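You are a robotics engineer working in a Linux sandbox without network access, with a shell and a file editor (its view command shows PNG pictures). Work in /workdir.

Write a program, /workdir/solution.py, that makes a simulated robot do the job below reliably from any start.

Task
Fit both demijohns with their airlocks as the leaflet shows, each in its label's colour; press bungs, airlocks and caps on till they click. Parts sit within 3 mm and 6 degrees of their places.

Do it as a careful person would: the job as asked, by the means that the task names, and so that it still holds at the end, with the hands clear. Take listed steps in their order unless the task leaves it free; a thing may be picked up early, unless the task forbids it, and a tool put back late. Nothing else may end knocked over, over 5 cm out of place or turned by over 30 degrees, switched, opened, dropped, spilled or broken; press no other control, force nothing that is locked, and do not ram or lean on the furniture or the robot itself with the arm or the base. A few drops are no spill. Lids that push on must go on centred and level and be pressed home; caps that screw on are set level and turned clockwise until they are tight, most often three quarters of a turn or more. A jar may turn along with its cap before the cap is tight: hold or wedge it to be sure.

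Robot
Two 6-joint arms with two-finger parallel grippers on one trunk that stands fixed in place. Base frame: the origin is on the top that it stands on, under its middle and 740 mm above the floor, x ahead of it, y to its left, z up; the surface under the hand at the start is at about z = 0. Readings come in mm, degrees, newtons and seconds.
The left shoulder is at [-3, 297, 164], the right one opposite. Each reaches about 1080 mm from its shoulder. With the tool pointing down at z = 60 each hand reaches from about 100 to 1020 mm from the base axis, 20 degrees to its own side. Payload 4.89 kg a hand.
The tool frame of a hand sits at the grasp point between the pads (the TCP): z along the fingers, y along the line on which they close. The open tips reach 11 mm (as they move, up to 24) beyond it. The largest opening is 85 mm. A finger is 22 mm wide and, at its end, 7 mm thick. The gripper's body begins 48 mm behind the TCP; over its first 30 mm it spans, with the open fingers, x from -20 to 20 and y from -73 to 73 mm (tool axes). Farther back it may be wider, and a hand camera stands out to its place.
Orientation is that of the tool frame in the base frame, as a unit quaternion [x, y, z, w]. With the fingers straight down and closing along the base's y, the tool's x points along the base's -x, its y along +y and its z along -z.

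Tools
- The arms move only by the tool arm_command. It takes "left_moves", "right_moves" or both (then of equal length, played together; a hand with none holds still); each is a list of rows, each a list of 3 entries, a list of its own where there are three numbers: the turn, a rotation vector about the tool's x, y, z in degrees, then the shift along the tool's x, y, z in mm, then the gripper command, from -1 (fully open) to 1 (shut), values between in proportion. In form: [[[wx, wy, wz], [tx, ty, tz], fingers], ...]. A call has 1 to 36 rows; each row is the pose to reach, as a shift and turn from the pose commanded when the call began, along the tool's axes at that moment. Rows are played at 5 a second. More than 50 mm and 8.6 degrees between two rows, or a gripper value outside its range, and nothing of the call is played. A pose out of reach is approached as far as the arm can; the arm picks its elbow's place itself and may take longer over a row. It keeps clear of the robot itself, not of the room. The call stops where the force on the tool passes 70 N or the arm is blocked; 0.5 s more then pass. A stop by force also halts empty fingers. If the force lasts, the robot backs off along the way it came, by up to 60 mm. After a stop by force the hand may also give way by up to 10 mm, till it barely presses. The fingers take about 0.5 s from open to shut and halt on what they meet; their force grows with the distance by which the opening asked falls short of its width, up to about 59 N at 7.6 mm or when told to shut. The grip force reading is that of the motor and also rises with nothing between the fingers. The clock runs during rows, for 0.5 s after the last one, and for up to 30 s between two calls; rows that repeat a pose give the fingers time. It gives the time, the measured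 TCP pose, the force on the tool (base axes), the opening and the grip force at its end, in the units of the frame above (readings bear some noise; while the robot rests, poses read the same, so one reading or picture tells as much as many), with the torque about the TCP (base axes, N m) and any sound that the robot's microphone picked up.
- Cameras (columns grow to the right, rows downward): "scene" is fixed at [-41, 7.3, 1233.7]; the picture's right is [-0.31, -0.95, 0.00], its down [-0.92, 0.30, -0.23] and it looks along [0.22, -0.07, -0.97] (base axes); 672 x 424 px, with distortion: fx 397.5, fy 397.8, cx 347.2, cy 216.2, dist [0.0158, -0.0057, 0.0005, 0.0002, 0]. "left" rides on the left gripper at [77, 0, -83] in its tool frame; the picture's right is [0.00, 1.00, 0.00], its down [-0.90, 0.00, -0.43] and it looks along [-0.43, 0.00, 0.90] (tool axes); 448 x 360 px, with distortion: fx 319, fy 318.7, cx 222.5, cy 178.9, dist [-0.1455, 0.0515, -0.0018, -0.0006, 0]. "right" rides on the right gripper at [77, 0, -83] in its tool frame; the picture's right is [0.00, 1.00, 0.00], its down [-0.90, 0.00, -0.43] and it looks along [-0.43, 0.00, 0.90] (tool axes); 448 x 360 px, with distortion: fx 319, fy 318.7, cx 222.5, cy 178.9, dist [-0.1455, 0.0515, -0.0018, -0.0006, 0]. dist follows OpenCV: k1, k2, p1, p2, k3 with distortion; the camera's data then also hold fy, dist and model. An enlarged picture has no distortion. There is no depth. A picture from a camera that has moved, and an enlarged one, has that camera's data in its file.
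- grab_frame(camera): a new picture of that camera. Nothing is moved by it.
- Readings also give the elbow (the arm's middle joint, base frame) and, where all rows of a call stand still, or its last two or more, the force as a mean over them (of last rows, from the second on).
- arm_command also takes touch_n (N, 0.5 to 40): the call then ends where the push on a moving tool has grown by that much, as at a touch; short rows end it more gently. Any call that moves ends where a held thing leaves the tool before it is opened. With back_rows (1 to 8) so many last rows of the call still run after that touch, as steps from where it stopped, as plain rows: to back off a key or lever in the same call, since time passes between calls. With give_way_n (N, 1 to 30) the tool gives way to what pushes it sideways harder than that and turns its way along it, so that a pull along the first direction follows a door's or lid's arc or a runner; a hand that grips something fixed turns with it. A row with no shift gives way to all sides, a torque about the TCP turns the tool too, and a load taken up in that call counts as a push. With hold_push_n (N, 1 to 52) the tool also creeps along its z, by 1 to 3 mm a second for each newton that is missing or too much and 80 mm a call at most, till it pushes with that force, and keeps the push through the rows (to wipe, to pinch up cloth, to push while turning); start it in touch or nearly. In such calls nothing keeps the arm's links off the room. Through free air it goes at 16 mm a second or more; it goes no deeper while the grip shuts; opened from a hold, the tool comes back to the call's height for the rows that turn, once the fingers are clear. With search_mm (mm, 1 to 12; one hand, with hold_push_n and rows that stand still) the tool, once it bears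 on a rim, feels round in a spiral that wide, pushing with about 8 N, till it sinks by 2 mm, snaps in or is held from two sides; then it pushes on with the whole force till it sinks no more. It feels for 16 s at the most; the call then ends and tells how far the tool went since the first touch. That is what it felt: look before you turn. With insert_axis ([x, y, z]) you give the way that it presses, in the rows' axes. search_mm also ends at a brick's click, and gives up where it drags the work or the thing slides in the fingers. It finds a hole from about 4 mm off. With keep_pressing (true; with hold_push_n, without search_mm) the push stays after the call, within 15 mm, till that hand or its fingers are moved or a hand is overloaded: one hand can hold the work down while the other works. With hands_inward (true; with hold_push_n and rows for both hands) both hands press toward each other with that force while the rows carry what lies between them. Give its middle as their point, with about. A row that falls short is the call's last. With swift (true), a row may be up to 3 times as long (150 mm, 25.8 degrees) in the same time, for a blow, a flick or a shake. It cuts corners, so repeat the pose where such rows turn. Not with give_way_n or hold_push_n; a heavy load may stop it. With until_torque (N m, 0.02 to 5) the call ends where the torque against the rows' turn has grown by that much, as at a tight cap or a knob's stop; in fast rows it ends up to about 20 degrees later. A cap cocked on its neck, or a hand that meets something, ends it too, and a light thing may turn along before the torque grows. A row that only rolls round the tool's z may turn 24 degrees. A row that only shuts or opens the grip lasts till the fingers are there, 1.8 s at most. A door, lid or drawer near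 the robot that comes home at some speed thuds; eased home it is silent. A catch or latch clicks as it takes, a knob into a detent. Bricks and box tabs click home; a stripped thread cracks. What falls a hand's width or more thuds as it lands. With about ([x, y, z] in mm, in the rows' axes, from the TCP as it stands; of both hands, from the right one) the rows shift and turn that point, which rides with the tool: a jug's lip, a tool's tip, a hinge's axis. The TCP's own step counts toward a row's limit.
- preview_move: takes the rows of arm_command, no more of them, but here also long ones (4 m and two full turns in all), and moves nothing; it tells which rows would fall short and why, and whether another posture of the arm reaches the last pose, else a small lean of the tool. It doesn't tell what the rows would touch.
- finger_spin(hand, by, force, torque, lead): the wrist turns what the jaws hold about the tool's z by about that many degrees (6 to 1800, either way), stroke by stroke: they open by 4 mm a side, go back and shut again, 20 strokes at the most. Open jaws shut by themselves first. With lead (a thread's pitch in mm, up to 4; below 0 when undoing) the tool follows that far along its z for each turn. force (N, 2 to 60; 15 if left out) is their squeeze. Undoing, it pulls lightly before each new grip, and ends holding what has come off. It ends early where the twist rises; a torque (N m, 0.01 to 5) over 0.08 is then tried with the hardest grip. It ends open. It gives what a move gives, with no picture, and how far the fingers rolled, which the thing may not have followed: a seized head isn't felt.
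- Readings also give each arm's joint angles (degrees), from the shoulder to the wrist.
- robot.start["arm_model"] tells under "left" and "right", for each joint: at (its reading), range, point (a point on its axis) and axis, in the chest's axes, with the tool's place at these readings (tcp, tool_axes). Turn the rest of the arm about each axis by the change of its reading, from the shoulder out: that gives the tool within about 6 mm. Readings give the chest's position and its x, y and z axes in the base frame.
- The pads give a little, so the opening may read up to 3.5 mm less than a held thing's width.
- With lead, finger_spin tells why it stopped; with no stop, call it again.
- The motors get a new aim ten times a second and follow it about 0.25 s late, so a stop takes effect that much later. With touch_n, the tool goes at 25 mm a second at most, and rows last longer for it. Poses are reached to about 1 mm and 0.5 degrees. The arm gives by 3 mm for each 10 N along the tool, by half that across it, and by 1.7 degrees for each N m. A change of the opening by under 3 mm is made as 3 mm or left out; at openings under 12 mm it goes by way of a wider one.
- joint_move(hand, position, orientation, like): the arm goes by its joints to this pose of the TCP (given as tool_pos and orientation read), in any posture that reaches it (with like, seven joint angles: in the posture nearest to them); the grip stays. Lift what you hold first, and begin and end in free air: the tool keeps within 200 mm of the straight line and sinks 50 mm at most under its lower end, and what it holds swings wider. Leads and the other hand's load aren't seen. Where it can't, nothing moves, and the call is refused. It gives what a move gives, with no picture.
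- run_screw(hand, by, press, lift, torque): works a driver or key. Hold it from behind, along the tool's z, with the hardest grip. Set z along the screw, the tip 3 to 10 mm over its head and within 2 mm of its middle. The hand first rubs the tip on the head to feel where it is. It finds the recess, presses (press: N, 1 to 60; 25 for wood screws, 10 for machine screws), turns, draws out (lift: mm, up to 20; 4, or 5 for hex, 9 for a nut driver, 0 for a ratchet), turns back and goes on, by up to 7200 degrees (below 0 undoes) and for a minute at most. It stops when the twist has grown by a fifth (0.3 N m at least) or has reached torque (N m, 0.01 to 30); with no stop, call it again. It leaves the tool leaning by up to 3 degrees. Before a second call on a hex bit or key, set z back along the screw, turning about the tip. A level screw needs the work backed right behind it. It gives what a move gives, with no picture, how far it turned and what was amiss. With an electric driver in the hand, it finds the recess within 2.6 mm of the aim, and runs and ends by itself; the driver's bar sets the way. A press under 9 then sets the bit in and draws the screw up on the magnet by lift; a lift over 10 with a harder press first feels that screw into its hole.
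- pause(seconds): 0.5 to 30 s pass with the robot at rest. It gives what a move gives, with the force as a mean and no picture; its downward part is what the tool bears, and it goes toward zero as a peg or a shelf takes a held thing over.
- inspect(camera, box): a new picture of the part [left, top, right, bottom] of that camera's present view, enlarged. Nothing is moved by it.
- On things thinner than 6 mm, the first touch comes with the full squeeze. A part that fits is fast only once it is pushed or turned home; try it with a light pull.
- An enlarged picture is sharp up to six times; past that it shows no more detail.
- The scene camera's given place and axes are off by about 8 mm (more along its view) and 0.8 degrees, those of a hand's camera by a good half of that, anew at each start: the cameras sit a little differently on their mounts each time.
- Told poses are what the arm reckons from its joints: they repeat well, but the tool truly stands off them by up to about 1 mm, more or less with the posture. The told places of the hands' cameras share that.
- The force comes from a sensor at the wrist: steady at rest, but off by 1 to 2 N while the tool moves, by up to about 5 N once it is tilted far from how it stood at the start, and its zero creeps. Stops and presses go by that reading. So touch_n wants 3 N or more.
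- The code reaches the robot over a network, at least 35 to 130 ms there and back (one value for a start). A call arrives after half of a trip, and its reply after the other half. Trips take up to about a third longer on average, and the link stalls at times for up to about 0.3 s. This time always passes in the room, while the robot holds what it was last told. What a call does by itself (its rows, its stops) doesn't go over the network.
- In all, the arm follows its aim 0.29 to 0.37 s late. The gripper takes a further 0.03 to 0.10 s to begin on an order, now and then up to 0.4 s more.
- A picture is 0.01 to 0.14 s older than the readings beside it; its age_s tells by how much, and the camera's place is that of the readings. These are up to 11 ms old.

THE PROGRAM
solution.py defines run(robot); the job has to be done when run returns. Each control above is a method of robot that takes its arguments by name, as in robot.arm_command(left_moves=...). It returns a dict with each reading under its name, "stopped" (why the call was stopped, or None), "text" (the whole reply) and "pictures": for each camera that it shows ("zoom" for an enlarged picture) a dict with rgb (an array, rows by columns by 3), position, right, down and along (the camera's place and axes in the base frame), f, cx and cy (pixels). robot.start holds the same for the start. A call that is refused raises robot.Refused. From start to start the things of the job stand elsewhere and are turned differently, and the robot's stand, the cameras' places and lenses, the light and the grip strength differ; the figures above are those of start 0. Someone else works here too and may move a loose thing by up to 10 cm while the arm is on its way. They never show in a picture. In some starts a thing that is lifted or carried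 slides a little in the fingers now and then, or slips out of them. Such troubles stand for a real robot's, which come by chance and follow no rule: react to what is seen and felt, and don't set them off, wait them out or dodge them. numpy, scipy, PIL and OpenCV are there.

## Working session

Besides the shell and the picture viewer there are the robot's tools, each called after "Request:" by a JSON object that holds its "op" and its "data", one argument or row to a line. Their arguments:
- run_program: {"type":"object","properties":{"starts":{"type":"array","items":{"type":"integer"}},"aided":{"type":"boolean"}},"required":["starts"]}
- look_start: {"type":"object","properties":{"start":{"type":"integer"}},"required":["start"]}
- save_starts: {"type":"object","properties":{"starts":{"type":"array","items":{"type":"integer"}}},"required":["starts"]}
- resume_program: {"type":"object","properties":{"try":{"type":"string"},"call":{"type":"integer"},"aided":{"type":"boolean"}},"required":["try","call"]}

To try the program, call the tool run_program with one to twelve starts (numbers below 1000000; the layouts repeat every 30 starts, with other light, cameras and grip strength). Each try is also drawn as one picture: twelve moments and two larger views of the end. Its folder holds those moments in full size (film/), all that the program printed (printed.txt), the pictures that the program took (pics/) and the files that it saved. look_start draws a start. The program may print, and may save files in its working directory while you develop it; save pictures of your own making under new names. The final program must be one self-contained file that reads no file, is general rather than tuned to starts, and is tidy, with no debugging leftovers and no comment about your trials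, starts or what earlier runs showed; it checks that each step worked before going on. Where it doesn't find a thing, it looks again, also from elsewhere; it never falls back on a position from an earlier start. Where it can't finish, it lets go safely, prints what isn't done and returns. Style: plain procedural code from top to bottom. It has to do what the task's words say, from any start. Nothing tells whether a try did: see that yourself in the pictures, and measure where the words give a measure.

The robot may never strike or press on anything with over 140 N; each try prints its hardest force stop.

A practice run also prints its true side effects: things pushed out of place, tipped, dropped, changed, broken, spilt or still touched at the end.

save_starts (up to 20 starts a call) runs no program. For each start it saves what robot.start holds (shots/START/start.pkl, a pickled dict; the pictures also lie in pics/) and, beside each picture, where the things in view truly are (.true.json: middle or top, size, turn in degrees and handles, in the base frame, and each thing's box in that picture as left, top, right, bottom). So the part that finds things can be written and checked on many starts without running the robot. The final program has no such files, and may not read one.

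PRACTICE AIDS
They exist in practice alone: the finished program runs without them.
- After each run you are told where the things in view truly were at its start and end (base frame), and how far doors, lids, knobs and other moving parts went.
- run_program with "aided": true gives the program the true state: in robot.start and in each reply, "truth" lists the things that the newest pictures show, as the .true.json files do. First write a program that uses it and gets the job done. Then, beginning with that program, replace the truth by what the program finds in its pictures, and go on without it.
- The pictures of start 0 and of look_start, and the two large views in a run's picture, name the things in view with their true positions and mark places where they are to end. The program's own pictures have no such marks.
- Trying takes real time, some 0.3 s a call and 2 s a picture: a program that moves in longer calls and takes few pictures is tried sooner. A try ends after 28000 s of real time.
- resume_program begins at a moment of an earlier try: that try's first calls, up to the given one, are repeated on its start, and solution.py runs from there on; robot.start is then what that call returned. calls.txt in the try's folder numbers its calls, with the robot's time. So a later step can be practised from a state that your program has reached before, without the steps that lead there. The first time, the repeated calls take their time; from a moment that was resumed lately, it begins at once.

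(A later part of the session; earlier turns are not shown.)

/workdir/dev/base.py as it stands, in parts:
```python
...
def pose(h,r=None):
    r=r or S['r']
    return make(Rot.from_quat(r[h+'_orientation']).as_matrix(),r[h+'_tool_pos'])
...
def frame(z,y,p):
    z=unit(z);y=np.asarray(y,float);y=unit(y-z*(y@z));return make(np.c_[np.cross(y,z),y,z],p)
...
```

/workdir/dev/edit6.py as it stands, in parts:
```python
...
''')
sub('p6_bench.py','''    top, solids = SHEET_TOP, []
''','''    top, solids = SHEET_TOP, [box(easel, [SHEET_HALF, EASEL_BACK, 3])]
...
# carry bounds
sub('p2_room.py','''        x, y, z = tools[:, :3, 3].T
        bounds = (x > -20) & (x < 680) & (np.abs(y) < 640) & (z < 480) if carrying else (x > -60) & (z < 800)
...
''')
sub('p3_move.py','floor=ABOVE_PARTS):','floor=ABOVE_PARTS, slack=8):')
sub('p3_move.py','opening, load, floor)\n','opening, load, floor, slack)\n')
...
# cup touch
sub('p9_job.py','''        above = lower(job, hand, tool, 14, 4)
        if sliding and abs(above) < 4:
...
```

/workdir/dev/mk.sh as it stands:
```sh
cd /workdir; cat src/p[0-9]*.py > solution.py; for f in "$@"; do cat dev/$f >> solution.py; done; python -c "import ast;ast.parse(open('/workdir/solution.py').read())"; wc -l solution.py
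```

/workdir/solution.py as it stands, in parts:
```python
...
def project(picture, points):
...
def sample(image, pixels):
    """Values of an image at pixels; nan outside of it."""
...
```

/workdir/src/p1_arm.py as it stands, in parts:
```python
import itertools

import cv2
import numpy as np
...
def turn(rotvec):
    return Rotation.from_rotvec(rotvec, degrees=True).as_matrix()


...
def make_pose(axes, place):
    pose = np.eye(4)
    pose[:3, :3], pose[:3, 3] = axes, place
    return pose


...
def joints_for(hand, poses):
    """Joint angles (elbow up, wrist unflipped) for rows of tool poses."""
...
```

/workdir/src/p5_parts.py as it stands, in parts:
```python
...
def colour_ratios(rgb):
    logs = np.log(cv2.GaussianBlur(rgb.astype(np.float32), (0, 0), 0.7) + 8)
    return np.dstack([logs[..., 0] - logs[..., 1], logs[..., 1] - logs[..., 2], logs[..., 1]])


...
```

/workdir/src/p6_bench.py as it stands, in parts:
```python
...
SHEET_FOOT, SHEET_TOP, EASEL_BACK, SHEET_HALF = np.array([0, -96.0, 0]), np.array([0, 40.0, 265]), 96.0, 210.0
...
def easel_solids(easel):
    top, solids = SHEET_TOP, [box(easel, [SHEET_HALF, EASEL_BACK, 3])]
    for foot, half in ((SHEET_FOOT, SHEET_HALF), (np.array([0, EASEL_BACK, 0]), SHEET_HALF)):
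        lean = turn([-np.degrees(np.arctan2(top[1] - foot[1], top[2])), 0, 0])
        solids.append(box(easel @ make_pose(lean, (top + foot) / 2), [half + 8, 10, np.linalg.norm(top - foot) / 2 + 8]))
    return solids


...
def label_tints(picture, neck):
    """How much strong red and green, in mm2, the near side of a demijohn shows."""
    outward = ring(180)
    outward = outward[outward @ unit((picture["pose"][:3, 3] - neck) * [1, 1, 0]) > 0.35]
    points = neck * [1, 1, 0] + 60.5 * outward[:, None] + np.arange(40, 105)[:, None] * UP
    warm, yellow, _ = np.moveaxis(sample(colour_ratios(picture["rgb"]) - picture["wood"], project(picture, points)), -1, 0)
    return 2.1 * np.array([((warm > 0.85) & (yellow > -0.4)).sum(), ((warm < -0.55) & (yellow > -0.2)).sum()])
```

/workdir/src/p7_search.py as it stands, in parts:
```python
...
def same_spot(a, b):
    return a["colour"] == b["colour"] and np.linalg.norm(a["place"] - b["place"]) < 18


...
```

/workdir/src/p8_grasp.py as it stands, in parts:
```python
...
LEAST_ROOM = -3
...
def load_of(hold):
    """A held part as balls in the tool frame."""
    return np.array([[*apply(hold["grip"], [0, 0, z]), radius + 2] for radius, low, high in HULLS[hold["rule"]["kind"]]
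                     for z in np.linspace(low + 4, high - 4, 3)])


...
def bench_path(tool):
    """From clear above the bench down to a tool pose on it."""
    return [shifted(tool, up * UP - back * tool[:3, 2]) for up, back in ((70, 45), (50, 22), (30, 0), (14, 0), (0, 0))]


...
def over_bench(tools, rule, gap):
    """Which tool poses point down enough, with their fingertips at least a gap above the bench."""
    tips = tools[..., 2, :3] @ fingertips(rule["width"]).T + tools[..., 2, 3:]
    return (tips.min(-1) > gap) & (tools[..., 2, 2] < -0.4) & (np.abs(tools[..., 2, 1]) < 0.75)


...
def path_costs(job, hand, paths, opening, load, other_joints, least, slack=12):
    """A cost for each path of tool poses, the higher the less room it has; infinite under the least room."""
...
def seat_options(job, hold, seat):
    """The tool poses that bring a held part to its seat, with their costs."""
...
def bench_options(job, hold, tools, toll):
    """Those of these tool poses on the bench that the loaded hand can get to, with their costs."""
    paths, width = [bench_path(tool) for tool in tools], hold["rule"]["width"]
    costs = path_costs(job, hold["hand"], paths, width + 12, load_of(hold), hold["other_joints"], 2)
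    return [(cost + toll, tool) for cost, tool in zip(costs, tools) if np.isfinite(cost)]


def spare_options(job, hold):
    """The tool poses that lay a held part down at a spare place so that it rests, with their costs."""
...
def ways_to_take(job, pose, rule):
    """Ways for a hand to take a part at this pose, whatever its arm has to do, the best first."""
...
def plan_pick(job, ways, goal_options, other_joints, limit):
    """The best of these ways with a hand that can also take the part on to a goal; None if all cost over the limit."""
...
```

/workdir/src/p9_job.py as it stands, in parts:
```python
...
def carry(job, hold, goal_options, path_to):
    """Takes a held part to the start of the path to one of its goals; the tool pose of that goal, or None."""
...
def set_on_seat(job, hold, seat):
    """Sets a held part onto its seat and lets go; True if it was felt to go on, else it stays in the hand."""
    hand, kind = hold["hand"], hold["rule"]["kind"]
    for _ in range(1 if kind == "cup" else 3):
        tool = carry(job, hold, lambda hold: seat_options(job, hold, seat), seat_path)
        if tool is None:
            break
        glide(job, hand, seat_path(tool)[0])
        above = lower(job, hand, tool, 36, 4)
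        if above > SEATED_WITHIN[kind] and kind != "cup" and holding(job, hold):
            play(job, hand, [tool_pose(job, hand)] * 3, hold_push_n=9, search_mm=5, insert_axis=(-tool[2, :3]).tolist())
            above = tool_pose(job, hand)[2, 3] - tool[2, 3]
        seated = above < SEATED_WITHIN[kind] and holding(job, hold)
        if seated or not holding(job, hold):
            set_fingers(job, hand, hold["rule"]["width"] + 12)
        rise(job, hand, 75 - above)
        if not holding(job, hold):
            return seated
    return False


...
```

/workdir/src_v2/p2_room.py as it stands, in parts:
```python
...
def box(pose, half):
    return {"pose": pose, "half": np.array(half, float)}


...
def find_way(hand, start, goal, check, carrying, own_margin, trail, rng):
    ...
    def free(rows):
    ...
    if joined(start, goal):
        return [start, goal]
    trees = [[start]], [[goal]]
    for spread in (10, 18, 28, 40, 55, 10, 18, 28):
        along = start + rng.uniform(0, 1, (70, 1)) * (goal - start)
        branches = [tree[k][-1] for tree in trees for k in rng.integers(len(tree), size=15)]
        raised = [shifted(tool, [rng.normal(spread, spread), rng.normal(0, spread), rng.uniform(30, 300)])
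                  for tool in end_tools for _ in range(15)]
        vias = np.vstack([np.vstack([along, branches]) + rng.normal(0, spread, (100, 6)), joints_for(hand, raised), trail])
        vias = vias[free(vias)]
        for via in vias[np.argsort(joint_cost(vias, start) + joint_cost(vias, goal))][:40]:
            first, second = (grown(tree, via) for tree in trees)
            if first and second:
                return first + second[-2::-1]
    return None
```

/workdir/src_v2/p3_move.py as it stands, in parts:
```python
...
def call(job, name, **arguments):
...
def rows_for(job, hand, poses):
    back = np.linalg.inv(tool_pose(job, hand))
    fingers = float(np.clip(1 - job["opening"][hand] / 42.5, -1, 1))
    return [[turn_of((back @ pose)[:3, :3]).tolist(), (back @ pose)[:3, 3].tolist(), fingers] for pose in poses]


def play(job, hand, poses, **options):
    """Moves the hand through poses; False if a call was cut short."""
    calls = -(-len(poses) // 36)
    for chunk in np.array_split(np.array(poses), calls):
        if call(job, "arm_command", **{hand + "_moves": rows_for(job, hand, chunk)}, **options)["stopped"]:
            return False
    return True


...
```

```bash
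cd /workdir; cat src/p5_parts.py; sed -n 156,300p src/p7_search.py
```

```text
# ---------------------------------------------------------------- seeing the parts
# A part's z is its axis, pointing up once it is fitted. Its shape is a stack of (look, rings of (z, radius)).

COLOURS = ("red", "green")
SHAPES = {
    "bung": [("hole", [(-15.1, 5)]), ("solid", [(-15, 10.5), (-9, 12), (1, 12)]),
             ("solid", [(1, 21), (14, 21), (15, 20)]), ("hole", [(15.1, 5)])],
    "airlock": [("solid", [(-39, 3.8), (-35, 4.8), (-17, 4.8)]), ("solid", [(-17, 11), (-9, 11)]),
                ("clear", [(-9, 18), (-8, 18)]), ("solid", [(-8, 18.2), (1, 18.2)]), ("clear", [(1, 18), (39, 18)])],
    "cup": [("clear", [(-18, 10.5), (17, 10.5)]), ("white", [(17, 10.5), (18, 9.7)])],
    "cap": [("solid", [(-6, 21), (5, 21), (6, 20)])],
}
HULLS = {"bung": [(12.5, -15, 1), (21, 1, 15)], "airlock": [(5, -39, -17), (11, -17, -9), (18, -9, 39)],
         "cup": [(10.5, -18, 18)], "cap": [(21, -6, 6)]}
REST_TILTS = {"bung": (0, 59, 90, 120, 180), "airlock": (0, 60, 90, 120, 180), "cup": (0, 90), "cap": (0, 90)}
RIM = ring(28)


def colour_ratios(rgb):
    logs = np.log(cv2.GaussianBlur(rgb.astype(np.float32), (0, 0), 0.7) + 8)
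    return np.dstack([logs[..., 0] - logs[..., 1], logs[..., 1] - logs[..., 2], logs[..., 1]])


def tints(picture):
    """How red, green and white each pixel is, from 0 to 1, against the bench's wood."""
    if "tints" not in picture:
        warm, yellow, light = np.moveaxis(colour_ratios(picture["rgb"]) - picture["wood"], -1, 0)
        excess = np.exp(light) * (np.exp(warm) - 1)
        red = np.minimum((warm - 1.1 * yellow - 0.36) / 0.2, (excess - 0.07 * (light < 0)) / 0.06)
        green = np.minimum((0.62 * yellow - warm - 0.34) / 0.2, (-warm - 0.16) / 0.1)
        white = np.min([(-0.55 * warm - 0.83 * yellow - 0.14) / 0.32, (light + 1.0) / 0.5, -red, -green], 0)
        picture["tints"] = {name: np.clip(value + 0.5, 0, 1).astype(np.float32)
                            for name, value in (("red", red), ("green", green), ("white", white))}
    return picture["tints"]


def unhidden(picture):
    """1 for the pixels where a part may show, 0 for the others."""
    if "unhidden" not in picture:
        picture["unhidden"] = (~finger_mask(picture)).astype(np.float32)
    return picture["unhidden"]


def outline_points(kind, pose):
    rings = [entry for _, piece in SHAPES[kind] for entry in piece]
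    return apply(pose, np.vstack([RIM * radius + z * UP for z, radius in rings]))


def draw_part(picture, kind, pose):
    """The part as this camera would see it: its coloured and its clear pixels."""
    coloured, clear = np.zeros((2,) + picture["rgb"].shape[:2], np.uint8)
    eye = (picture["pose"][:3, 3] - pose[:3, 3]) @ pose[:3, 2]
    for look, rings in sorted(SHAPES[kind], key=lambda piece: -max(piece[1][0][0] - eye, eye - piece[1][-1][0])):
        pixels = project(picture, apply(pose, [RIM * radius + z * UP for z, radius in rings]))
        if look == "clear":
            piece = np.zeros_like(clear)
            fill_hull(piece, pixels, 255)
            coloured &= ~(piece & 192)
            fill_hull(clear, pixels, int(215 - 105 * abs(pose[2, 2])))
        else:
            fill_hull(coloured, pixels, 255 * (look == "solid"))
            fill_hull(clear, pixels, 255 * (look == "white"))
    return coloured, clear


def shrink(image, by):
    return cv2.resize(image, None, fx=1 / by, fy=1 / by, interpolation=cv2.INTER_AREA).astype(np.float32)


def layers(picture, kind, colour):
    """What a drawn part is compared with: (which drawn layer, its tint in the picture, its weight)."""
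    seen = tints(picture)
    if kind == "cup":
        return [(1, seen["white"], 1.0)]
    return [(0, seen[colour], 1.0)] + [(1, seen["white"], 0.4)] * (kind == "airlock")


def match(pictures, kind, colour, pose):
    """The area in mm2 that the part explains in each picture, less the area that it contradicts; and its own area."""
    gains, areas = [], []
    for picture in pictures:
        drawn = draw_part(picture, kind, pose)
        scale = (np.linalg.norm(pose[:3, 3] - picture["pose"][:3, 3]) / picture["focal"][0]) ** 2
        shown = [(drawn[k] / np.float32(255), tint, weight * scale * unhidden(picture))
                 for k, tint, weight in layers(picture, kind, colour)]
        gains.append(sum((value * (2 * tint - value) * weight).sum() for value, tint, weight in shown))
        areas.append(sum((value * value * weight).sum() for value, _, weight in shown))
    return np.array(gains), np.array(areas)


def explained(pictures, kind, colour, pose):
    """The same as a share of the part's own area."""
    gains, areas = match(pictures, kind, colour, pose)
    return gains.sum() / max(areas.sum(), 100)


def best_shift(pictures, kind, colour, pose, shifts, penalty):
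    """Of the given shifts of a pose, the one that fits the pictures best: (score, shifted pose)."""
    total = -penalty
    for picture in pictures:
        drawn = draw_part(picture, kind, pose)
        anchor = project(picture, pose[:3, 3])
        scale = (5 * np.linalg.norm(pose[:3, 3] - picture["pose"][:3, 3]) / picture["focal"][0]) ** 2
        at = (project(picture, pose[:3, 3] + shifts) - anchor) / 5
        for k, tint, weight in layers(picture, kind, colour):
            stamp = shrink(drawn[k], 5) / 255
            left, top, width, height = cv2.boundingRect((stamp > 0).astype(np.uint8))
            if width:
                evidence = np.pad(shrink(2 * tint * unhidden(picture) - 1, 5), 30, constant_values=-1)
                stamp = stamp[top:top + height, left:left + width]
                fit = cv2.matchTemplate(evidence, stamp, cv2.TM_CCORR) + (stamp * (1 - stamp)).sum()
                total = total + weight * scale * np.nan_to_num(sample(fit, at + [left + 30, top + 30]), nan=-999)
    best = np.argmax(total)
    return total[best], shifted(pose, shifts[best])


def refine(pictures, kind, colour, pose, slides, pivots, stiffness=0.02):
    """The pose, slid along and pivoted about the given directions till its outline fits the pictures."""
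    slides, pivots = np.reshape(slides, (-1, 3)), np.reshape(pivots, (-1, 3))
    x = np.zeros(len(slides) + len(pivots))

    def moved(x):
        return make_pose(turn(2.5 * x[len(slides):] @ pivots) @ pose[:3, :3], pose[:3, 3] + x[:len(slides)] @ slides)

    for coarse, step in ((10, 1.0), (4, 0.4)):
        targets = [[(k, shrink(tint, coarse), coarse / 4 * np.sqrt(weight) * shrink(unhidden(picture), coarse))
                    for k, tint, weight in layers(picture, kind, colour)] for picture in pictures]

        def misfit(x):
            drawn = [draw_part(picture, kind, moved(x)) for picture in pictures]
            return np.concatenate([((shrink(own[k], coarse) / 255 - tint) * weight).ravel()
                                   for own, target in zip(drawn, targets) for k, tint, weight in target]
                                  + [np.sqrt(stiffness) * x])

        errors = misfit(x)
        for _ in range(12):
            slopes = np.array([misfit(x + d) - misfit(x - d) for d in step * np.eye(len(x))]) / (2 * step)
            change = np.clip(-np.linalg.solve(slopes @ slopes.T, slopes @ errors), -4, 4)
            trials = [(x + share * change, misfit(x + share * change)) for share in (0.5, 1, 2.5)]
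            new_x, new_errors = min(trials, key=lambda trial: trial[1] @ trial[1])
            if new_errors @ new_errors > errors @ errors - 0.02:
                break
            x, errors = new_x, new_errors
    return moved(x)


def edge_field(picture):
    """For each pixel the edge that runs through it, as a vector at twice its angle, up to 1 long if it is plain."""
    if "edges" not in picture:
        smooth = cv2.GaussianBlur(picture["rgb"].astype(np.float32), (0, 0), 1.0)
        across, down = cv2.Sobel(smooth, -1, 1, 0), cv2.Sobel(smooth, -1, 0, 1)
        field = np.dstack([(across ** 2 - down ** 2).sum(2), 2 * (across * down).sum(2)])
        faint = (0.15 * smooth.mean(2) + 8) ** 2
        picture["edges"] = field / (cv2.dilate(np.linalg.norm(field, axis=2), np.ones((5, 5))) + faint)[..., None]
    return picture["edges"]


def edge_directions(picture, points, steps):
    """The directions, as in edge_field, of edges that lead from points by steps; and their lengths in pixels."""
    x, y = (project(picture, points + steps / 2) - project(picture, points - steps / 2)).T
    return unit(np.c_[y * y - x * x, -2 * x * y]), np.hypot(x, y)


def contour(picture, kind, pose):
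    """The part's edges that the picture should show: points on them, and their directions times their lengths."""
    points, steps = [], []
    for _, rings in SHAPES[kind]:
        corners = apply(pose, np.vstack([RIM * radius + z * UP for z, radius in rings]))
        hull = corners[cv2.convexHull(project(picture, corners).astype(np.float32), returnPoints=False)[:, 0]]
        for a, b in zip(hull, np.roll(hull, -1, 0)):
            count = int(np.linalg.norm(b - a) / 2.5) + 1
            points += [a + (k + 0.5) / count * (b - a) for k in range(count)]
            steps += [(b - a) / count] * count
    points, steps = np.array(points), np.array(steps)
    pixels = project(picture, points)
    aside = 2 * unit(project(picture, points + steps) - pixels)[:, ::-1] * [1, -1]
    drawn = np.dstack(draw_part(picture, kind, pose))
    shown = np.abs(sample(drawn, pixels + aside) - sample(drawn, pixels - aside)).max(1) > 30
    shown &= sample(unhidden(picture), pixels) > 0.99
    directions, lengths = edge_directions(picture, points, steps)
    return points[shown], (directions * lengths[:, None])[shown]


def fit_edges(pictures, kind, pose, slides, pivots):
    """Slides and pivots a pose, by about the given vectors at most, onto the pictures' edges: (share on edges, pose)."""
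    slides, pivots = np.reshape(slides, (-1, 3)), np.reshape(pivots, (-1, 3))
    rng, count, x, score = np.random.default_rng(0), len(slides) + len(pivots), 0.0, 0.0
    for spread, tries in ((0.6, 4000), (0.25, 1500), (0.1, 600), (0.04, 600), (0.015, 300)):
        changes = np.vstack([np.zeros(count), rng.normal(0, spread, (tries, count))])
        total, length = np.zeros(tries + 1), 100.0
        for picture in pictures:
            points, edges = contour(picture, kind, pose)
            if len(points):
                moves = [np.tile(slide, (len(points), 1)) for slide in slides]
                moves += [np.cross(np.radians(pivot), points - pose[:3, 3]) for pivot in pivots]
                pixels = project(picture, points)
                slopes = 10 * (project(picture, points + np.array(moves) / 10) - pixels)
                found = np.nan_to_num(sample(edge_field(picture), pixels + np.tensordot(changes, slopes, 1)))
                total += (found * edges).sum((1, 2))
                length += np.linalg.norm(edges, axis=1).sum()
        shares = total / max(length - 100, 100)
        best = np.argmax(shares - 0.04 * ((x + changes) ** 2).sum(1))
        x, score, change = x + changes[best], max(shares[best], 0), changes[best]
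        pose = make_pose(turn(change[len(slides):] @ pivots) @ pose[:3, :3], pose[:3, 3] + change[:len(slides)] @ slides)
    return score, pose


def mouth_vote(picture, kind, pose):
    """Above zero if the picture shows the dark mouth of a cup or cap where this pose has it; below zero if not."""
    radius, low, high = HULLS[kind][0]
    facing = unit(picture["pose"][:3, 3] - pose[:3, 3]) @ pose[:3, 2]
    face = np.vstack([RIM * r for r in np.linspace(1, radius - 3.5, 12)]) + (high if facing > 0 else low) * UP
    pixels = project(picture, apply(pose, face))
    body = cv2.erode(np.maximum(*draw_part(picture, kind, pose)), disc(5)) > 0
    if not (body.any() and (sample(unhidden(picture), pixels) > 0.9).all()):
        return 0.0
    light = np.log(cv2.GaussianBlur(picture["rgb"].max(2), (0, 0), 0.8) + 8.0)
    darkness = np.percentile(light[body], 95) - np.percentile(sample(light, pixels), 12)
    return -facing ** 3 * (darkness - 1 + 0.5 * abs(pose[2, 2]))


def resting(kind, place, tilt, heading, level=0.0):
    """The pose of a part that rests on a level, its axis tilted from upright toward a heading."""
    pose = make_pose(turn([0, 0, heading]) @ turn([0, tilt, 0]), [place[0], place[1], 0])
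    return shifted(pose, (level - outline_points(kind, pose)[:, 2].min()) * UP)
def settle(pictures, kind, colour, guess):
    """The best pose near a guess: as it rests, unless it fits clearly better when free. Gives (score, edge share, pose)."""
    level = refine(pictures, kind, colour, guess, np.eye(3)[:2], UP)
    gains, areas = match(pictures, kind, colour, level)
    if kind == "cup":
        share, pose = fit_edges(pictures, kind, level, 3 * np.eye(3)[:2], 6 * UP)
        return 2.2 * gains.sum() * share ** 2, share, pose
    free = refine(pictures, kind, colour, level, np.eye(3), level[:3, :2].T)
    oddness = angle_between(free[:3, 2], level[:3, 2]) / 40 + abs(free[2, 3] - level[2, 3]) / 12
    toll = (0.015 if kind == "airlock" else 0.025 + 0.12 * min(oddness, 1)) * areas.sum()
    gain, pose = max((gains.sum(), level), (match(pictures, kind, colour, free)[0].sum() - toll, free),
                     key=lambda option: option[0])
    share, _ = fit_edges(pictures, kind, pose, 3 * np.eye(3)[:2], 6 * UP)
    return gain * np.sqrt(share), share, pose


def is_elsewhere(job, kind, colour, place):
    """Whether the only part of this kind and colour is known to be far from a place."""
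    return colour is not None and (kind in job["fitted"][colour] or any(
        np.linalg.norm(part["pose"][:3, 3] - place) > 130 for part in known_parts(job, kind, colour)))


def recognise(job, pictures, place, tint):
    """The part that the pictures show at a place, or None."""
    for picture in pictures:
        plain = np.uint8(tint != "white") * (tints(picture)[tint] > 0.9)
        in_front = cv2.dilate(cv2.morphologyEx(plain, cv2.MORPH_OPEN, disc(21)), disc(9)) > 0
        unhidden(picture)[hidden_mask(picture, job["glass"]) | hidden_mask(picture, job["tall"]) & ~in_front] = 0
        for part in job["parts"]:
            unhidden(picture)[np.maximum(*draw_part(picture, part["kind"], part["pose"])) > 0] = 0
    levels = [0.0] + [2 * solid["half"][2] for solid in job["low"] if solid_distance(solid, place * [1, 1, 0]) < 15]
    shifts = np.vstack([level_grid([-42, -42], [43, 43], 1.5, z).reshape(-1, 3) for z in levels])
    kinds = ([("cup", None)] + [("airlock", colour) for colour in COLOURS] if tint == "white"
             else [(kind, tint) for kind in ("bung", "airlock", "cap")])
    options = []
    for kind, colour in kinds:
        astray = np.maximum(np.linalg.norm(shifts[:, :2], axis=1) - (30 if kind == "airlock" else 12), 0)
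        guesses = [max((best_shift(pictures, kind, colour, resting(kind, place, tilt, heading), shifts, 15 * astray)
                        for heading in (range(0, 360, 20) if tilt % 180 else [0])), key=lambda guess: guess[0])
                   for tilt in REST_TILTS[kind]]
        options += [(score, kind, colour, pose) for score, pose in guesses]
    options = [(*settle(pictures, kind, colour, pose), kind, colour)
               for _, kind, colour, pose in sorted(options, key=lambda option: -option[0])[:4]]
    _, share, pose, kind, colour = max(
        options, key=lambda option: option[0] * (0.75 if is_elsewhere(job, *option[3:], place) else 1))
    gains, areas = match(pictures, kind, colour, pose)
    need = 0.15 if share > 0.5 else 0.4
    shows = gains.sum() > max(need * areas.sum(), 120) and (gains > (need - 0.25) * areas - 40).all()
    return {"kind": kind, "colour": colour, "pose": pose} if shows and share > (0.27 if kind == "cup" else 0.22) else None


def find_mouth(job, part, pictures):
    """Tells the open end of a cup or cap from its closed one, and turns its pose over if they were mixed up."""
    kind, pose = part["kind"], part["pose"]
    for end in (1, -1) if abs(pose[2, 2]) < 0.5 else ():
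        eyes = eyes_round(pose[:3, 3], 250, (40, 55), heading_of(end * pose[:3, 2]) + np.array([-25, 0, 25]))
        pictures = pictures + [look_at(job, pose[:3, 3], eyes, 150)]
    if sum(mouth_vote(picture, kind, pose) for picture in pictures if picture is not None) < 0:
        part["pose"] = pose @ np.diag([1, -1, -1, 1])


def two_views(job, place):
    """Two close pictures of a place from different sides; fewer if it is hemmed in."""
    eyes = np.vstack([eyes_round(place, 260, (50, 65, 80)), eyes_round(place, 380, (35, 55))])
    dislike, pictures = np.repeat([0.0, 70, 140, 350, 300], 12), []
    for _ in range(2):
        picture = look_at(job, place, eyes, 150, dislike=dislike)
        if picture is None:
            break
        pictures.append(picture)
        between_views = np.array([angle_between(eye - place, picture["pose"][:3, 3] - place) for eye in eyes])
        eyes, dislike = eyes[between_views > 22], (dislike + 6 * np.maximum(55 - between_views, 0))[between_views > 22]
    return pictures


def examine(job, spot):
    """Looks closely at a spot, and lists the part that is there."""
    pictures = two_views(job, spot["place"])
    part = recognise(job, pictures, spot["place"], spot["colour"]) if pictures else None
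    job["spots"] = [other for other in job["spots"] if other is not spot and not (part is None and same_spot(other, spot))]
    if part is None:
        job["barren"].append(spot)
    else:
        alike = known_parts(job, part["kind"], part["colour"])
        for old in alike[:-1] if part["kind"] == "cup" else alike:
            forget(job, old)
        if part["kind"] in ("cup", "cap"):
            find_mouth(job, part, pictures)
        job["parts"].append(part)
        job["wall"] = max(job["wall"], outline_points(part["kind"], part["pose"])[:, 0].max())


def same_spot(a, b):
    return a["colour"] == b["colour"] and np.linalg.norm(a["place"] - b["place"]) < 18


def known_parts(job, kind, colour):
    return [part for part in job["parts"] if part["kind"] == kind and part["colour"] in (colour, None)]


def forget(job, part):
    job["parts"] = [other for other in job["parts"] if other is not part]


def examine_spots(job, wanted, limit):
    """Goes through the likeliest spots that no known part accounts for, till the wanted (kind, colour) are known."""
    for _ in range(limit):
        missing = [(kind, colour) for kind, colour in wanted
                   if len(known_parts(job, kind, colour)) < (wanted.count((kind, colour)) if colour is None else 1)]
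        colours = {colour for _, colour in missing} | {"white" for kind, _ in missing if kind in ("airlock", "cup")}
        known = [solid for part in job["parts"] for solid in part_solids(part["kind"], part["pose"])]
        spots = [spot for spot in job["spots"] if spot["colour"] in colours
                 and all(solid_distance(solid, spot["place"]) > 10 for solid in known)]
        if not spots:
            return
        in_vain = np.array([sum(same_spot(spot, other) for other in job["barren"]) for spot in spots])
        examine(job, spots[np.argmin(np.arange(len(spots)) + 20 * in_vain)])


def named(kind, colour):
    """A part's kind and its own colour; the cups have none."""
    return kind, None if kind == "cup" else colour


def search(job, kind, colour, near):
    """The known parts of a kind; while there is none, looks round a place if one is given, then all over the bench."""
    if near is not None and not known_parts(job, kind, colour):
        place, pictures = np.array([near[0], near[1], 20.0]), []
        eyes = eyes_round(place, 430, (60, 75, 88))
        for _ in range(2):
            picture = look_at(job, place, eyes, 1000)
            if picture is not None:
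                pictures.append(picture)
                eyes = eyes[np.linalg.norm(eyes - picture["pose"][:3, 3], axis=1) > 170]
        job["spots"] = sightings(pictures, standing_solids(job))
        examine_spots(job, [named(kind, colour)], 2)
    for spread in (0, 6, 9, 12):
        if not known_parts(job, kind, colour):
            note_loose_things(job, [picture for hand in HANDS for picture in survey(job, hand, spread)])
            examine_spots(job, [named(kind, colour)], 5)
    return known_parts(job, kind, colour)
```

```bash
cd /workdir; cat src/p8_grasp.py; sh dev/mk.sh; awk 'length>120{print FILENAME": "FNR": "length}' solution.py; python3 -m pyflakes solution.py 2>&1 | head; python3 - <<'E'
import re,ast
s=open('/workdir/solution.py').read()
t=ast.parse(s)
names=[]
for n in t.body:
    if isinstance(n,ast.FunctionDef): names.append(n.name)
    elif isinstance(n,ast.Assign):
        for x in ast.walk(n.targets[0]):
            if isinstance(x,ast.Name): names.append(x.id)
for n in names:
    if len(re.findall(r'\b'+n+r'\b',s))<2: print('unused',n)
for f in ast.walk(t):
    if isinstance(f,ast.FunctionDef):
        loads={x.id for x in ast.walk(f) if isinstance(x,ast.Name) and isinstance(x.ctx,ast.Load)}
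        for a in f.args.args:
            if a.arg not in loads: print('unused arg',f.name,a.arg)
        for x in ast.walk(f):
            if isinstance(x,ast.Name) and isinstance(x.ctx,ast.Store) and x.id not in loads and x.id!='_': print('unused var',f.name,x.id)
print([n for n in set(names) if names.count(n)>1])
E
```

```text
# ---------------------------------------------------------------- choosing a grip
# A grip is the part's pose in the tool frame: the fingers close across the part's axis. A grip's rule gives
# span: where along its axis the part is held; within: the stretch of that axis that the fingers keep to;
# hold: the length of contact that is wanted; pitch: the handiest angle between the fingers and the axis.
# An airlock that lies hard against something is fetched out by its stem, and a cup by its two ends.

ANYWHERE = (-99, 99)
SEAT_RULES = {
    "bung": {"kind": "bung", "width": 42, "squeeze": 32, "span": (1, 14), "within": (2.5, 99), "hold": 11, "pitch": 0},
    "airlock": {"kind": "airlock", "width": 36, "squeeze": 29, "span": (3, 38), "within": (-2, 99), "hold": 20, "pitch": -45},
    "cup": {"kind": "cup", "width": 21, "squeeze": 15, "span": (-18, 17.5), "within": (4, 99), "hold": 6, "pitch": 0},
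    "cap": {"kind": "cap", "width": 42, "squeeze": 35, "span": (-6, 5.5), "within": (-40, 99), "hold": 9, "pitch": 0},
}
STEM_RULE = {"kind": "airlock", "width": 10, "squeeze": 3, "span": (-35, -18), "within": (-99, -18.5), "hold": 12}
END_RULE = {"kind": "cup", "width": 36, "squeeze": 31}
END_GRIPS = [(np.array([make_pose(turn([side, 0, 0]), [0, 0, z]) for z in (15, 17, 19, 21)]), np.array([10, 12, 14, 18]))
             for side in (90, -90)]
SPARE_TILTS = {"bung": (0, 59, 90, 180), "airlock": (90, 120), "cup": (0, 90, 125), "cap": (0, 90, 180)}
LEAST_ROOM = -3
FINGERS_DOWN = np.diag([-1.0, 1, -1])
PARKS = np.array([PARKED, [60, -20, 45, 25, 90, 0], [-60, -20, 45, 25, 90, 0], [-100, -20, 45, 25, 90, 0]])
SPINS = np.array([make_pose(turn([0, 0, angle]), [0, 0, 0]) for angle in range(0, 360, 15)])


def fingertips(width):
    """The corners of the fingers' ends in the tool frame."""
    return np.array([(x, y * (width / 2 + 7), tip_reach(width) - back)
                     for x in (-11, 11) for y in (-1, 1) for back in (0, 30)])


def grips_at(rule, pitch):
    """The sound grips at a pitch and their costs, the best first."""
    axes, tip = turn([0, 180 - pitch, 0]), tip_reach(rule["width"])
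    origins = level_grid([-45, -25], [45.1, 65], 1.5, 0).reshape(-1, 3)[:, [0, 2, 1]]
    line = origins[:, None] + np.arange(*rule["span"], 0.5)[:, None] * axes[:, 2]
    contact = np.min([0.5 * ((np.abs(p[..., 0]) < 10.5) & (p[..., 2] < tip) & (p[..., 2] > tip - 30)).sum(1)
                      for p in (line - 1.5 * axes[:, 0], line, line + 1.5 * axes[:, 0])], 0)
    corners = fingertips(rule["width"]) @ axes[:, 2] - (origins @ axes[:, 2])[:, None]
    off_middle = np.abs(([0, 0, tip - 8] - origins) @ axes[:, 0])
    costs = 20 * np.maximum(1 - contact / rule["hold"], 0) + 0.25 * off_middle
    if rule is SEAT_RULES[rule["kind"]]:
        costs += ((0.6 if rule["kind"] == "cup" else 0.05) * (rule["span"][1] - corners.min(1))
                  + abs(pitch - rule["pitch"]) / 8 + 10 * (rule["kind"] == "airlock" and 0 < pitch < 75))
    sound = np.flatnonzero((corners.min(1) >= rule["within"][0]) & (corners.max(1) <= rule["within"][1])
                           & (contact >= max(4, 0.4 * rule["hold"])))
    sound = sound[np.argsort(costs[sound])]
    return np.array([make_pose(axes, origin) for origin in origins[sound]]).reshape(-1, 4, 4), costs[sound]


def load_of(hold):
    """A held part as balls in the tool frame."""
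    return np.array([[*apply(hold["grip"], [0, 0, z]), radius + 2] for radius, low, high in HULLS[hold["rule"]["kind"]]
                     for z in np.linspace(low + 4, high - 4, 3)])


def tools_round(pose, grip):
    """The tool poses, all round its axis, that hold a part at this pose."""
    return pose @ SPINS @ np.linalg.inv(grip)


def bench_path(tool):
    """From clear above the bench down to a tool pose on it."""
    return [shifted(tool, up * UP - back * tool[:3, 2]) for up, back in ((70, 45), (50, 22), (30, 0), (14, 0), (0, 0))]


def seat_path(tool):
    return [shifted(tool, up * UP) for up in (75, 50, 25, 12)]


def over_bench(tools, rule, gap):
    """Which tool poses point down enough, with their fingertips at least a gap above the bench."""
    tips = tools[..., 2, :3] @ fingertips(rule["width"]).T + tools[..., 2, 3:]
    return (tips.min(-1) > gap) & (tools[..., 2, 2] < -0.4) & (np.abs(tools[..., 2, 1]) < 0.75)


def tightness(room):
    return 1.2 * np.maximum(12 - room, 0) + 6 * np.maximum(2 - room, 0)


def path_costs(job, hand, paths, opening, load, other_joints, least, slack=12):
    """A cost for each path of tool poses, the higher the less room it has; infinite under the least room."""
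    if not len(paths):
        return np.zeros(0)
    joints = joints_for(hand, paths)
    check = checker(job, hand, opening, None, other_joints, -12, slack)
    room, own = (values.reshape(len(paths), -1).min(1) for values in check(joints))
    joints = joints.reshape(len(paths), -1, 6)
    costs = tightness(room) + 0.5 * np.maximum(15 - own, 0) + np.abs(joints[:, 0, 4] - 90) / 30
    costs[(room < least) | (own < 1) | (np.abs(np.diff(joints, axis=1)).max((1, 2)) > 25)] = np.inf
    usable = np.flatnonzero(np.isfinite(costs))
    if len(usable):
        costs[usable[checker(job, hand, opening, load, other_joints)(joints[usable, 0])[0] < 6]] = np.inf
    return costs


def seat_options(job, hold, seat):
    """The tool poses that bring a held part to its seat, with their costs."""
    tools, width = tools_round(seat, hold["grip"]), hold["rule"]["width"]
    if hold["rule"]["kind"] == "cup":
        rim = seat[2, 3] - SEATS["cup"] + AIRLOCK_RIM
        tools[:, 2, 3] += rim - apply(tools[0], fingertips(width))[:, 2].min()
    paths = [seat_path(tool) for tool in tools]
    costs = path_costs(job, hold["hand"], paths, width + 12, load_of(hold), hold["other_joints"], 4, slack=32)
    return [(cost, tool) for cost, tool in zip(costs, tools) if np.isfinite(cost)]


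def spare_place(job, hand):
    """An open place on the bench within easy reach of this hand."""
    places = level_grid([200, -480], [560, 481], 20, 10).reshape(-1, 3)
    room = np.min([solid_distance(solid, places) for solid in known_solids(job) + MAST], 0)
    handy = np.linalg.norm(places[:, :2] - [450, 300 if hand == "left" else -300], axis=1)
    return places[np.argmax(np.minimum(room, 110) - 0.12 * handy)]


def bench_options(job, hold, tools, toll):
    """Those of these tool poses on the bench that the loaded hand can get to, with their costs."""
    paths, width = [bench_path(tool) for tool in tools], hold["rule"]["width"]
    costs = path_costs(job, hold["hand"], paths, width + 12, load_of(hold), hold["other_joints"], 2)
    return [(cost + toll, tool) for cost, tool in zip(costs, tools) if np.isfinite(cost)]


def spare_options(job, hold):
    """The tool poses that lay a held part down at a spare place so that it rests, with their costs."""
    place, rule, options = spare_place(job, hold["hand"]), hold["rule"], []
    for rank, tilt in enumerate(SPARE_TILTS[rule["kind"]]):
        tools = np.vstack([tools_round(resting(rule["kind"], place, tilt, heading), hold["grip"])
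                           for heading in (range(0, 360, 30) if tilt % 180 else [0])])
        options += bench_options(job, hold, tools[over_bench(tools, rule, -1.5) & (np.abs(tools[:, 2, 1]) < 0.1)], 15 * rank)
    return options


def upright_options(job, hold):
    """The tool poses, fingers down, that bring a held part down to a spare place however it is held, with their costs."""
    depth = max(outline_points(hold["rule"]["kind"], hold["grip"])[:, 2].max(), tip_reach(hold["rule"]["width"]))
    tool = make_pose(FINGERS_DOWN, spare_place(job, hold["hand"]) * [1, 1, 0] + depth * UP)
    return bench_options(job, hold, tool @ SPINS, 0)


def hand_room(tools, opening, solids):
    """The room that the front of the hand has at each of these tool poses."""
    balls = hand_balls(opening)
    points = balls[:, :3] @ tools[:, :3, :3].transpose(0, 2, 1) + tools[:, None, :3, 3]
    room = points[..., 2].min(1) + 8
    for solid in solids:
        near = np.linalg.norm(points - solid["pose"][:3, 3], axis=2) < np.linalg.norm(solid["half"]) + balls[:, 3] + 12
        gaps = np.full(near.shape, 12.0)
        gaps[near] = solid_distance(solid, points[near]) - np.broadcast_to(balls[:, 3], near.shape)[near]
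        room = np.minimum(room, gaps.min(1))
    return room


def ways_to_take(job, pose, rule):
    """Ways for a hand to take a part at this pose, whatever its arm has to do, the best first."""
    solids, ways = known_solids(job) + MAST, []
    for grips, costs in END_GRIPS if rule is END_RULE else [grips_at(rule, pitch) for pitch in range(-165, 181, 15)]:
        all_tools = pose @ SPINS[:, None] @ np.linalg.inv(grips)
        for tools, usable in zip(all_tools, over_bench(all_tools, rule, 1.5)):
            best, way, rows = np.inf, None, np.flatnonzero(usable)
            for some, (spare, toll) in itertools.product((rows[:6], rows[6::2]), ((20, 0), (10, 4), (5, 8))):
                if len(some) and costs[some[0]] + toll < best:
                    room = hand_room(tools[some], rule["width"] + spare, solids)
                    total = np.where(room > LEAST_ROOM, costs[some] + toll + tightness(room), np.inf)
                    if total.min() < best:
                        best, k = total.min(), some[np.argmin(total)]
                        way = {"rule": rule, "grip": grips[k], "tool": tools[k], "opening": rule["width"] + spare,
                               "cost": costs[k] + toll}
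            if way is not None:
                awkward = 6 * (1 + way["tool"][2, 2]) + 25 * abs(way["tool"][2, 1])
                ways.append((best + awkward, dict(way, cost=way["cost"] + awkward)))
    return [way for _, way in sorted(ways, key=lambda entry: entry[0])]


def failure_toll(plan, failed):
    """What a plan costs the more for being like one that has failed."""
    distance, angle = apart(plan["tool"], failed["tool"])
    return (30 * (plan["hand"] == failed["hand"] and distance < 15 and angle < 25)
            + 15 * (plan["rule"] == failed["rule"] and distance < 40))


def plan_pick(job, ways, goal_options, other_joints, limit):
    """The best of these ways with a hand that can also take the part on to a goal; None if all cost over the limit."""
    best, goals = None, {}
    for way, hand in itertools.product(ways, HANDS):
        plan, tool = dict(way, hand=hand, other_joints=other_joints), way["tool"]
        plan["cost"] += sum(failure_toll(plan, failed) for failed in job["failed"])
        plan["cost"] += joint_cost(joints_for(hand, tool)[0], joints_now(job, hand)) / 100
        if plan["cost"] < limit:
            plan["cost"] += path_costs(job, hand, [bench_path(tool)], way["opening"], load_of(way), other_joints, LEAST_ROOM)[0]
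        if plan["cost"] < limit:
            key = hand, way["grip"].tobytes()
            if key not in goals:
                goals[key] = min([cost for cost, _ in goal_options(plan)], default=np.inf)
            plan["cost"] += goals[key]
        if plan["cost"] < limit:
            best, limit = plan, plan["cost"]
    return best


def choose_plan(job, part, seat):
    """How to take a part: straight to its seat if that goes well, else to lay it down better first; or None."""
    rule, best, limit = SEAT_RULES[part["kind"]], None, np.inf
    for rule in [rule, dict(rule, within=ANYWHERE)] + [r for r in (STEM_RULE, END_RULE) if r["kind"] == part["kind"]]:
        direct = rule is SEAT_RULES[part["kind"]]
        ways = ways_to_take(job, part["pose"], rule) if limit > 40 else []
        for park in PARKS:
            toll = 30 * (not direct) + 8 * (park[0] != PARKED[0])
            plan = plan_pick(job, ways, lambda hold: seat_options(job, hold, seat) if direct else spare_options(job, hold),
                             park, limit - toll)
            if plan is not None:
                best, limit = dict(plan, direct=direct), plan["cost"] + toll
            if limit < 35:
                break
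    return best


# ---------------------------------------------------------------- making room for a grip

HEMMED_IN = 50
ARM_FEET = [drum(make_pose(np.eye(3), ARM_FOOT * [1, side, 0]), 74, 0, ARM_FOOT[2]) for side in (1, -1)]
PUSH_AXES = np.array([turn(lean) @ turn([0, 0, roll]) @ FINGERS_DOWN
                      for lean in [0 * UP, *20 * ring(8), *40 * ring(8)] for roll in range(0, 360, 90)])


def push_strokes(job, part):
    """Strokes along the bench that bring a part into more room, the best first: (cost, start, stroke)."""
    centre, axis, outline = part["pose"][:3, 3], part["pose"][:3, 2], outline_points(part["kind"], part["pose"])
    solids, lengths, strokes = known_solids(job) + MAST + ARM_FEET, np.arange(0, 151, 10), []
    for way in ring(24):
        moved = outline + 3 * UP + lengths[:, None, None] * way
        gaps = np.min([solid_distance(solid, moved).min(1) for solid in solids], 0)
        rolling = abs(np.cross(way, axis)[2])
        astray = np.linalg.norm(centre + lengths[:, None] * way - [350, 0, 0], axis=1)
        costs = 0.12 * lengths + 0.05 * astray + 15 * rolling - np.minimum(gaps, 50)
        costs[(np.minimum.accumulate(gaps) < min(gaps[0], 0) - 3) | (gaps < gaps[0] + 12)] = np.inf
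        start = centre - (((centre - outline) @ way).max() + 20) * way
        start[2] = max(outline[:, 2].min(), 0) + 4
        if np.isfinite(costs.min()):
            strokes.append((costs.min(), start, (lengths[np.argmin(costs)] + 12) * way))
    return sorted(strokes, key=lambda stroke: stroke[0])


def plan_push(job, part):
    """How the shut fingertips best push a part into more room: (hand, other_joints, tool pose, stroke), or None."""
    best, limit = None, np.inf
    for park, (cost, start, stroke), hand in itertools.product(PARKS, push_strokes(job, part), HANDS):
        cost += 8 * (park[0] != PARKED[0])
        if cost < limit:
            tools = np.array([make_pose(axes, start - axes @ [0, 0, tip_reach(0)])
                              for axes in turn([0, 0, heading_of(stroke)]) @ PUSH_AXES])
            tools[:, 2, 3] += start[2] - (tools[:, 2, :3] @ fingertips(0).T + tools[:, 2, 3:]).min(1)
            tools = tools[hand_room(tools, 0, part_solids(part["kind"], part["pose"])) > 2]
            paths = [bench_path(tool) + [shifted(tool, share * stroke) for share in (0.25, 0.5, 0.75)]
                     + bench_path(shifted(tool, stroke))[::-1] for tool in tools]
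            costs = cost + path_costs(job, hand, paths, 0, None, park, 1) + 30 * (1 + tools[:, 2, 2])
            if costs.min(initial=np.inf) < limit:
                best, limit = (hand, park, tools[np.argmin(costs)], stroke), costs.min()
    return best
1889 solution.py
solution.py: 284: 123
solution.py: 734: 121
solution.py: 753: 121
solution.py: 857: 121
solution.py: 927: 123
solution.py: 1085: 124
solution.py: 1132: 122
solution.py: 1163: 123
solution.py: 1236: 126
solution.py: 1242: 121
solution.py: 1354: 125
solution.py: 1359: 122
solution.py: 1414: 128
solution.py: 1433: 123
python3.13: No module named pyflakes
[]
```

```bash
cd /workdir; cp -r src src_v3; python3 - <<'E'
def sub(f,a,b):
    p='src/'+f;s=open(p).read();assert s.count(a)==1,(f,a,s.count(a));open(p,'w').write(s.replace(a,b))
sub('p1_arm.py','import itertools\n','''"""Fits both demijohns with bung, airlock, bubble cup and cap, each in its label's colour.

The hand cameras are calibrated on the bench's grain and find the board, the labels and the loose parts. Each part
is then picked up, watched in the fingers on its way, set onto its seat by feel and pressed till it clicks. A part
that is moved or slips out is looked for again. Lengths are in mm and angles in degrees; poses are 4 x 4 matrices
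in the base frame.
"""
import itertools
''')
sub('p2_room.py','''        vias = np.vstack([np.vstack([along, branches]) + rng.normal(0, spread, (100, 6)), joints_for(hand, raised), trail])
''','''        scattered = np.vstack([along, branches]) + rng.normal(0, spread, (100, 6))
        vias = np.vstack([scattered, joints_for(hand, raised), trail])
''')
sub('p3_move.py','''    """Moves the hand through poses; False if a call was cut short."""
    calls = -(-len(poses) // 36)
    for chunk in np.array_split(np.array(poses), calls):
        if call(job, "arm_command", **{hand + "_moves": rows_for(job, hand, chunk)}, **options)["stopped"]:
            return False
''','''    """Moves the hand through poses; False if a call was refused or cut short."""
    calls = -(-len(poses) // 36)
    for chunk in np.array_split(np.array(poses), calls):
        try:
            if call(job, "arm_command", **{hand + "_moves": rows_for(job, hand, chunk)}, **options)["stopped"]:
                return False
        except job["robot"].Refused:
            return False
''')
sub('p5_parts.py','''    """Slides and pivots a pose, by about the given vectors at most, onto the pictures' edges: (share on edges, pose)."""''','''    """Slides and pivots a pose, by about these vectors at most, onto the pictures' edges: (share on edges, pose)."""''')
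sub('p5_parts.py','''        pose = make_pose(turn(change[len(slides):] @ pivots) @ pose[:3, :3], pose[:3, 3] + change[:len(slides)] @ slides)
''','''        pose = make_pose(turn(change[len(slides):] @ pivots) @ pose[:3, :3],
                         pose[:3, 3] + change[:len(slides)] @ slides)
''')
sub('p6_bench.py','''    top, solids = SHEET_TOP, [box(easel, [SHEET_HALF, EASEL_BACK, 3])]
    for foot, half in ((SHEET_FOOT, SHEET_HALF), (np.array([0, EASEL_BACK, 0]), SHEET_HALF)):
        lean = turn([-np.degrees(np.arctan2(top[1] - foot[1], top[2])), 0, 0])
        solids.append(box(easel @ make_pose(lean, (top + foot) / 2), [half + 8, 10, np.linalg.norm(top - foot) / 2 + 8]))
''','''    top, solids = SHEET_TOP, [box(easel, [SHEET_HALF, EASEL_BACK, 3])]
    for foot in (SHEET_FOOT, np.array([0, EASEL_BACK, 0])):
        lean = turn([-np.degrees(np.arctan2(top[1] - foot[1], top[2])), 0, 0])
        half = [SHEET_HALF + 8, 10, np.linalg.norm(top - foot) / 2 + 8]
        solids.append(box(easel @ make_pose(lean, (top + foot) / 2), half))
''')
sub('p6_bench.py','''    warm, yellow, _ = np.moveaxis(sample(colour_ratios(picture["rgb"]) - picture["wood"], project(picture, points)), -1, 0)
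''','''    ratios = sample(colour_ratios(picture["rgb"]) - picture["wood"], project(picture, points))
    warm, yellow, _ = np.moveaxis(ratios, -1, 0)
''')
sub('p7_search.py','''    """The best pose near a guess: as it rests, unless it fits clearly better when free. Gives (score, edge share, pose)."""''','''    """The best pose near a guess, as it rests unless it fits clearly better when free: (score, edge share, pose)."""''')
sub('p7_search.py','''    return {"kind": kind, "colour": colour, "pose": pose} if shows and share > (0.27 if kind == "cup" else 0.22) else None
''','''    if shows and share > (0.27 if kind == "cup" else 0.22):
        return {"kind": kind, "colour": colour, "pose": pose}
    return None
''')
sub('p7_search.py','''    job["spots"] = [other for other in job["spots"] if other is not spot and not (part is None and same_spot(other, spot))]
''','''    job["spots"] = [other for other in job["spots"]
                    if other is not spot and not (part is None and same_spot(other, spot))]
''')
sub('p8_grasp.py','''    "airlock": {"kind": "airlock", "width": 36, "squeeze": 29, "span": (3, 38), "within": (-2, 99), "hold": 20, "pitch": -45},
''','''    "airlock": {"kind": "airlock", "width": 36, "squeeze": 29, "span": (3, 38), "within": (-2, 99), "hold": 20,
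                "pitch": -45},
''')
sub('p8_grasp.py','''END_GRIPS = [(np.array([make_pose(turn([side, 0, 0]), [0, 0, z]) for z in (15, 17, 19, 21)]), np.array([10, 12, 14, 18]))
             for side in (90, -90)]
''','''END_GRIPS = [(np.array([make_pose(turn([side, 0, 0]), [0, 0, z]) for z in (15, 17, 19, 21)]),
              np.array([10, 12, 14, 18])) for side in (90, -90)]
''')
sub('p8_grasp.py','''        options += bench_options(job, hold, tools[over_bench(tools, rule, -1.5) & (np.abs(tools[:, 2, 1]) < 0.1)], 15 * rank)
''','''        usable = over_bench(tools, rule, -1.5) & (np.abs(tools[:, 2, 1]) < 0.1)
        options += bench_options(job, hold, tools[usable], 15 * rank)
''')
sub('p8_grasp.py','''    """The tool poses, fingers down, that bring a held part down to a spare place however it is held, with their costs."""''','''    """The tool poses, fingers down, that bring a part to a spare place however it is held, with their costs."""''')
sub('p8_grasp.py','''            plan["cost"] += path_costs(job, hand, [bench_path(tool)], way["opening"], load_of(way), other_joints, LEAST_ROOM)[0]
''','''            plan["cost"] += path_costs(job, hand, [bench_path(tool)], way["opening"], load_of(way), other_joints,
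                                       LEAST_ROOM)[0]
''')
sub('p8_grasp.py','''        ways = ways_to_take(job, part["pose"], rule) if limit > 40 else []
''','''        ways = ways_to_take(job, part["pose"], rule) if limit > 40 else []
        goal_options = partial(seat_options, job, seat=seat) if direct else partial(spare_options, job)
''')
sub('p8_grasp.py','''            plan = plan_pick(job, ways, lambda hold: seat_options(job, hold, seat) if direct else spare_options(job, hold),
                             park, limit - toll)
''','''            plan = plan_pick(job, ways, goal_options, park, limit - toll)
''')
sub('p1_arm.py','import itertools\n','import itertools\nfrom functools import partial\n')
sub('p9_job.py','carry(job, hold, lambda hold: seat_options(job, hold, seat), seat_path)','carry(job, hold, partial(seat_options, job, seat=seat), seat_path)')
E
sh dev/mk.sh; awk 'length>120{print FILENAME": "FNR": "length}' solution.py; grep -n "ndimage" solution.py; grep -nE "#" solution.py | grep -v -- "-----"; python3 -c "
import sys; sys.path.insert(0,'/workdir'); import solution; print('ok')"
```

```text
1910 solution.py
13:from scipy import ndimage
81:# The figures are the right arm's; the left one is its mirror image.
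563:# A part's z is its axis, pointing up once it is fitted. Its shape is a stack of (look, rings of (z, radius)).
1246:# A grip is the part's pose in the tool frame: the fingers close across the part's axis. A grip's rule gives
1247:# span: where along its axis the part is held; within: the stretch of that axis that the fingers keep to;
1248:# hold: the length of contact that is wanted; pitch: the handiest angle between the fingers and the axis.
1249:# An airlock that lies hard against something is fetched out by its stem, and a cup by its two ends.
1508:# A hold is a plan that has been carried out as far as the grasp: its grip is kept up to date from then on.
ok
```

```bash
cd /workdir; sed -i '/^from scipy import ndimage$/d' src/p1_arm.py; sh dev/mk.sh; head -20 solution.py; grep -nE "truth|open\(|pickle|print\(" solution.py; md5sum solution.py
```

```text
1909 solution.py
"""Fits both demijohns with bung, airlock, bubble cup and cap, each in its label's colour.

The hand cameras are calibrated on the bench's grain and find the board, the labels and the loose parts. Each part
is then picked up, watched in the fingers on its way, set onto its seat by feel and pressed till it clicks. A part
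that is moved or slips out is looked for again. Lengths are in mm and angles in degrees; poses are 4 x 4 matrices
in the base frame.
"""
import itertools
from functools import partial

import cv2
import numpy as np
from scipy.optimize import least_squares
from scipy.spatial.transform import Rotation

HANDS = ("left", "right")
UP = np.array([0.0, 0.0, 1.0])


# ---------------------------------------------------------------- poses
1909:    print("Not done: " + ", ".join(undone) if undone else "Both demijohns are fitted.")
134ebec2f49d8f24afb2b90379445f4f  solution.py
```

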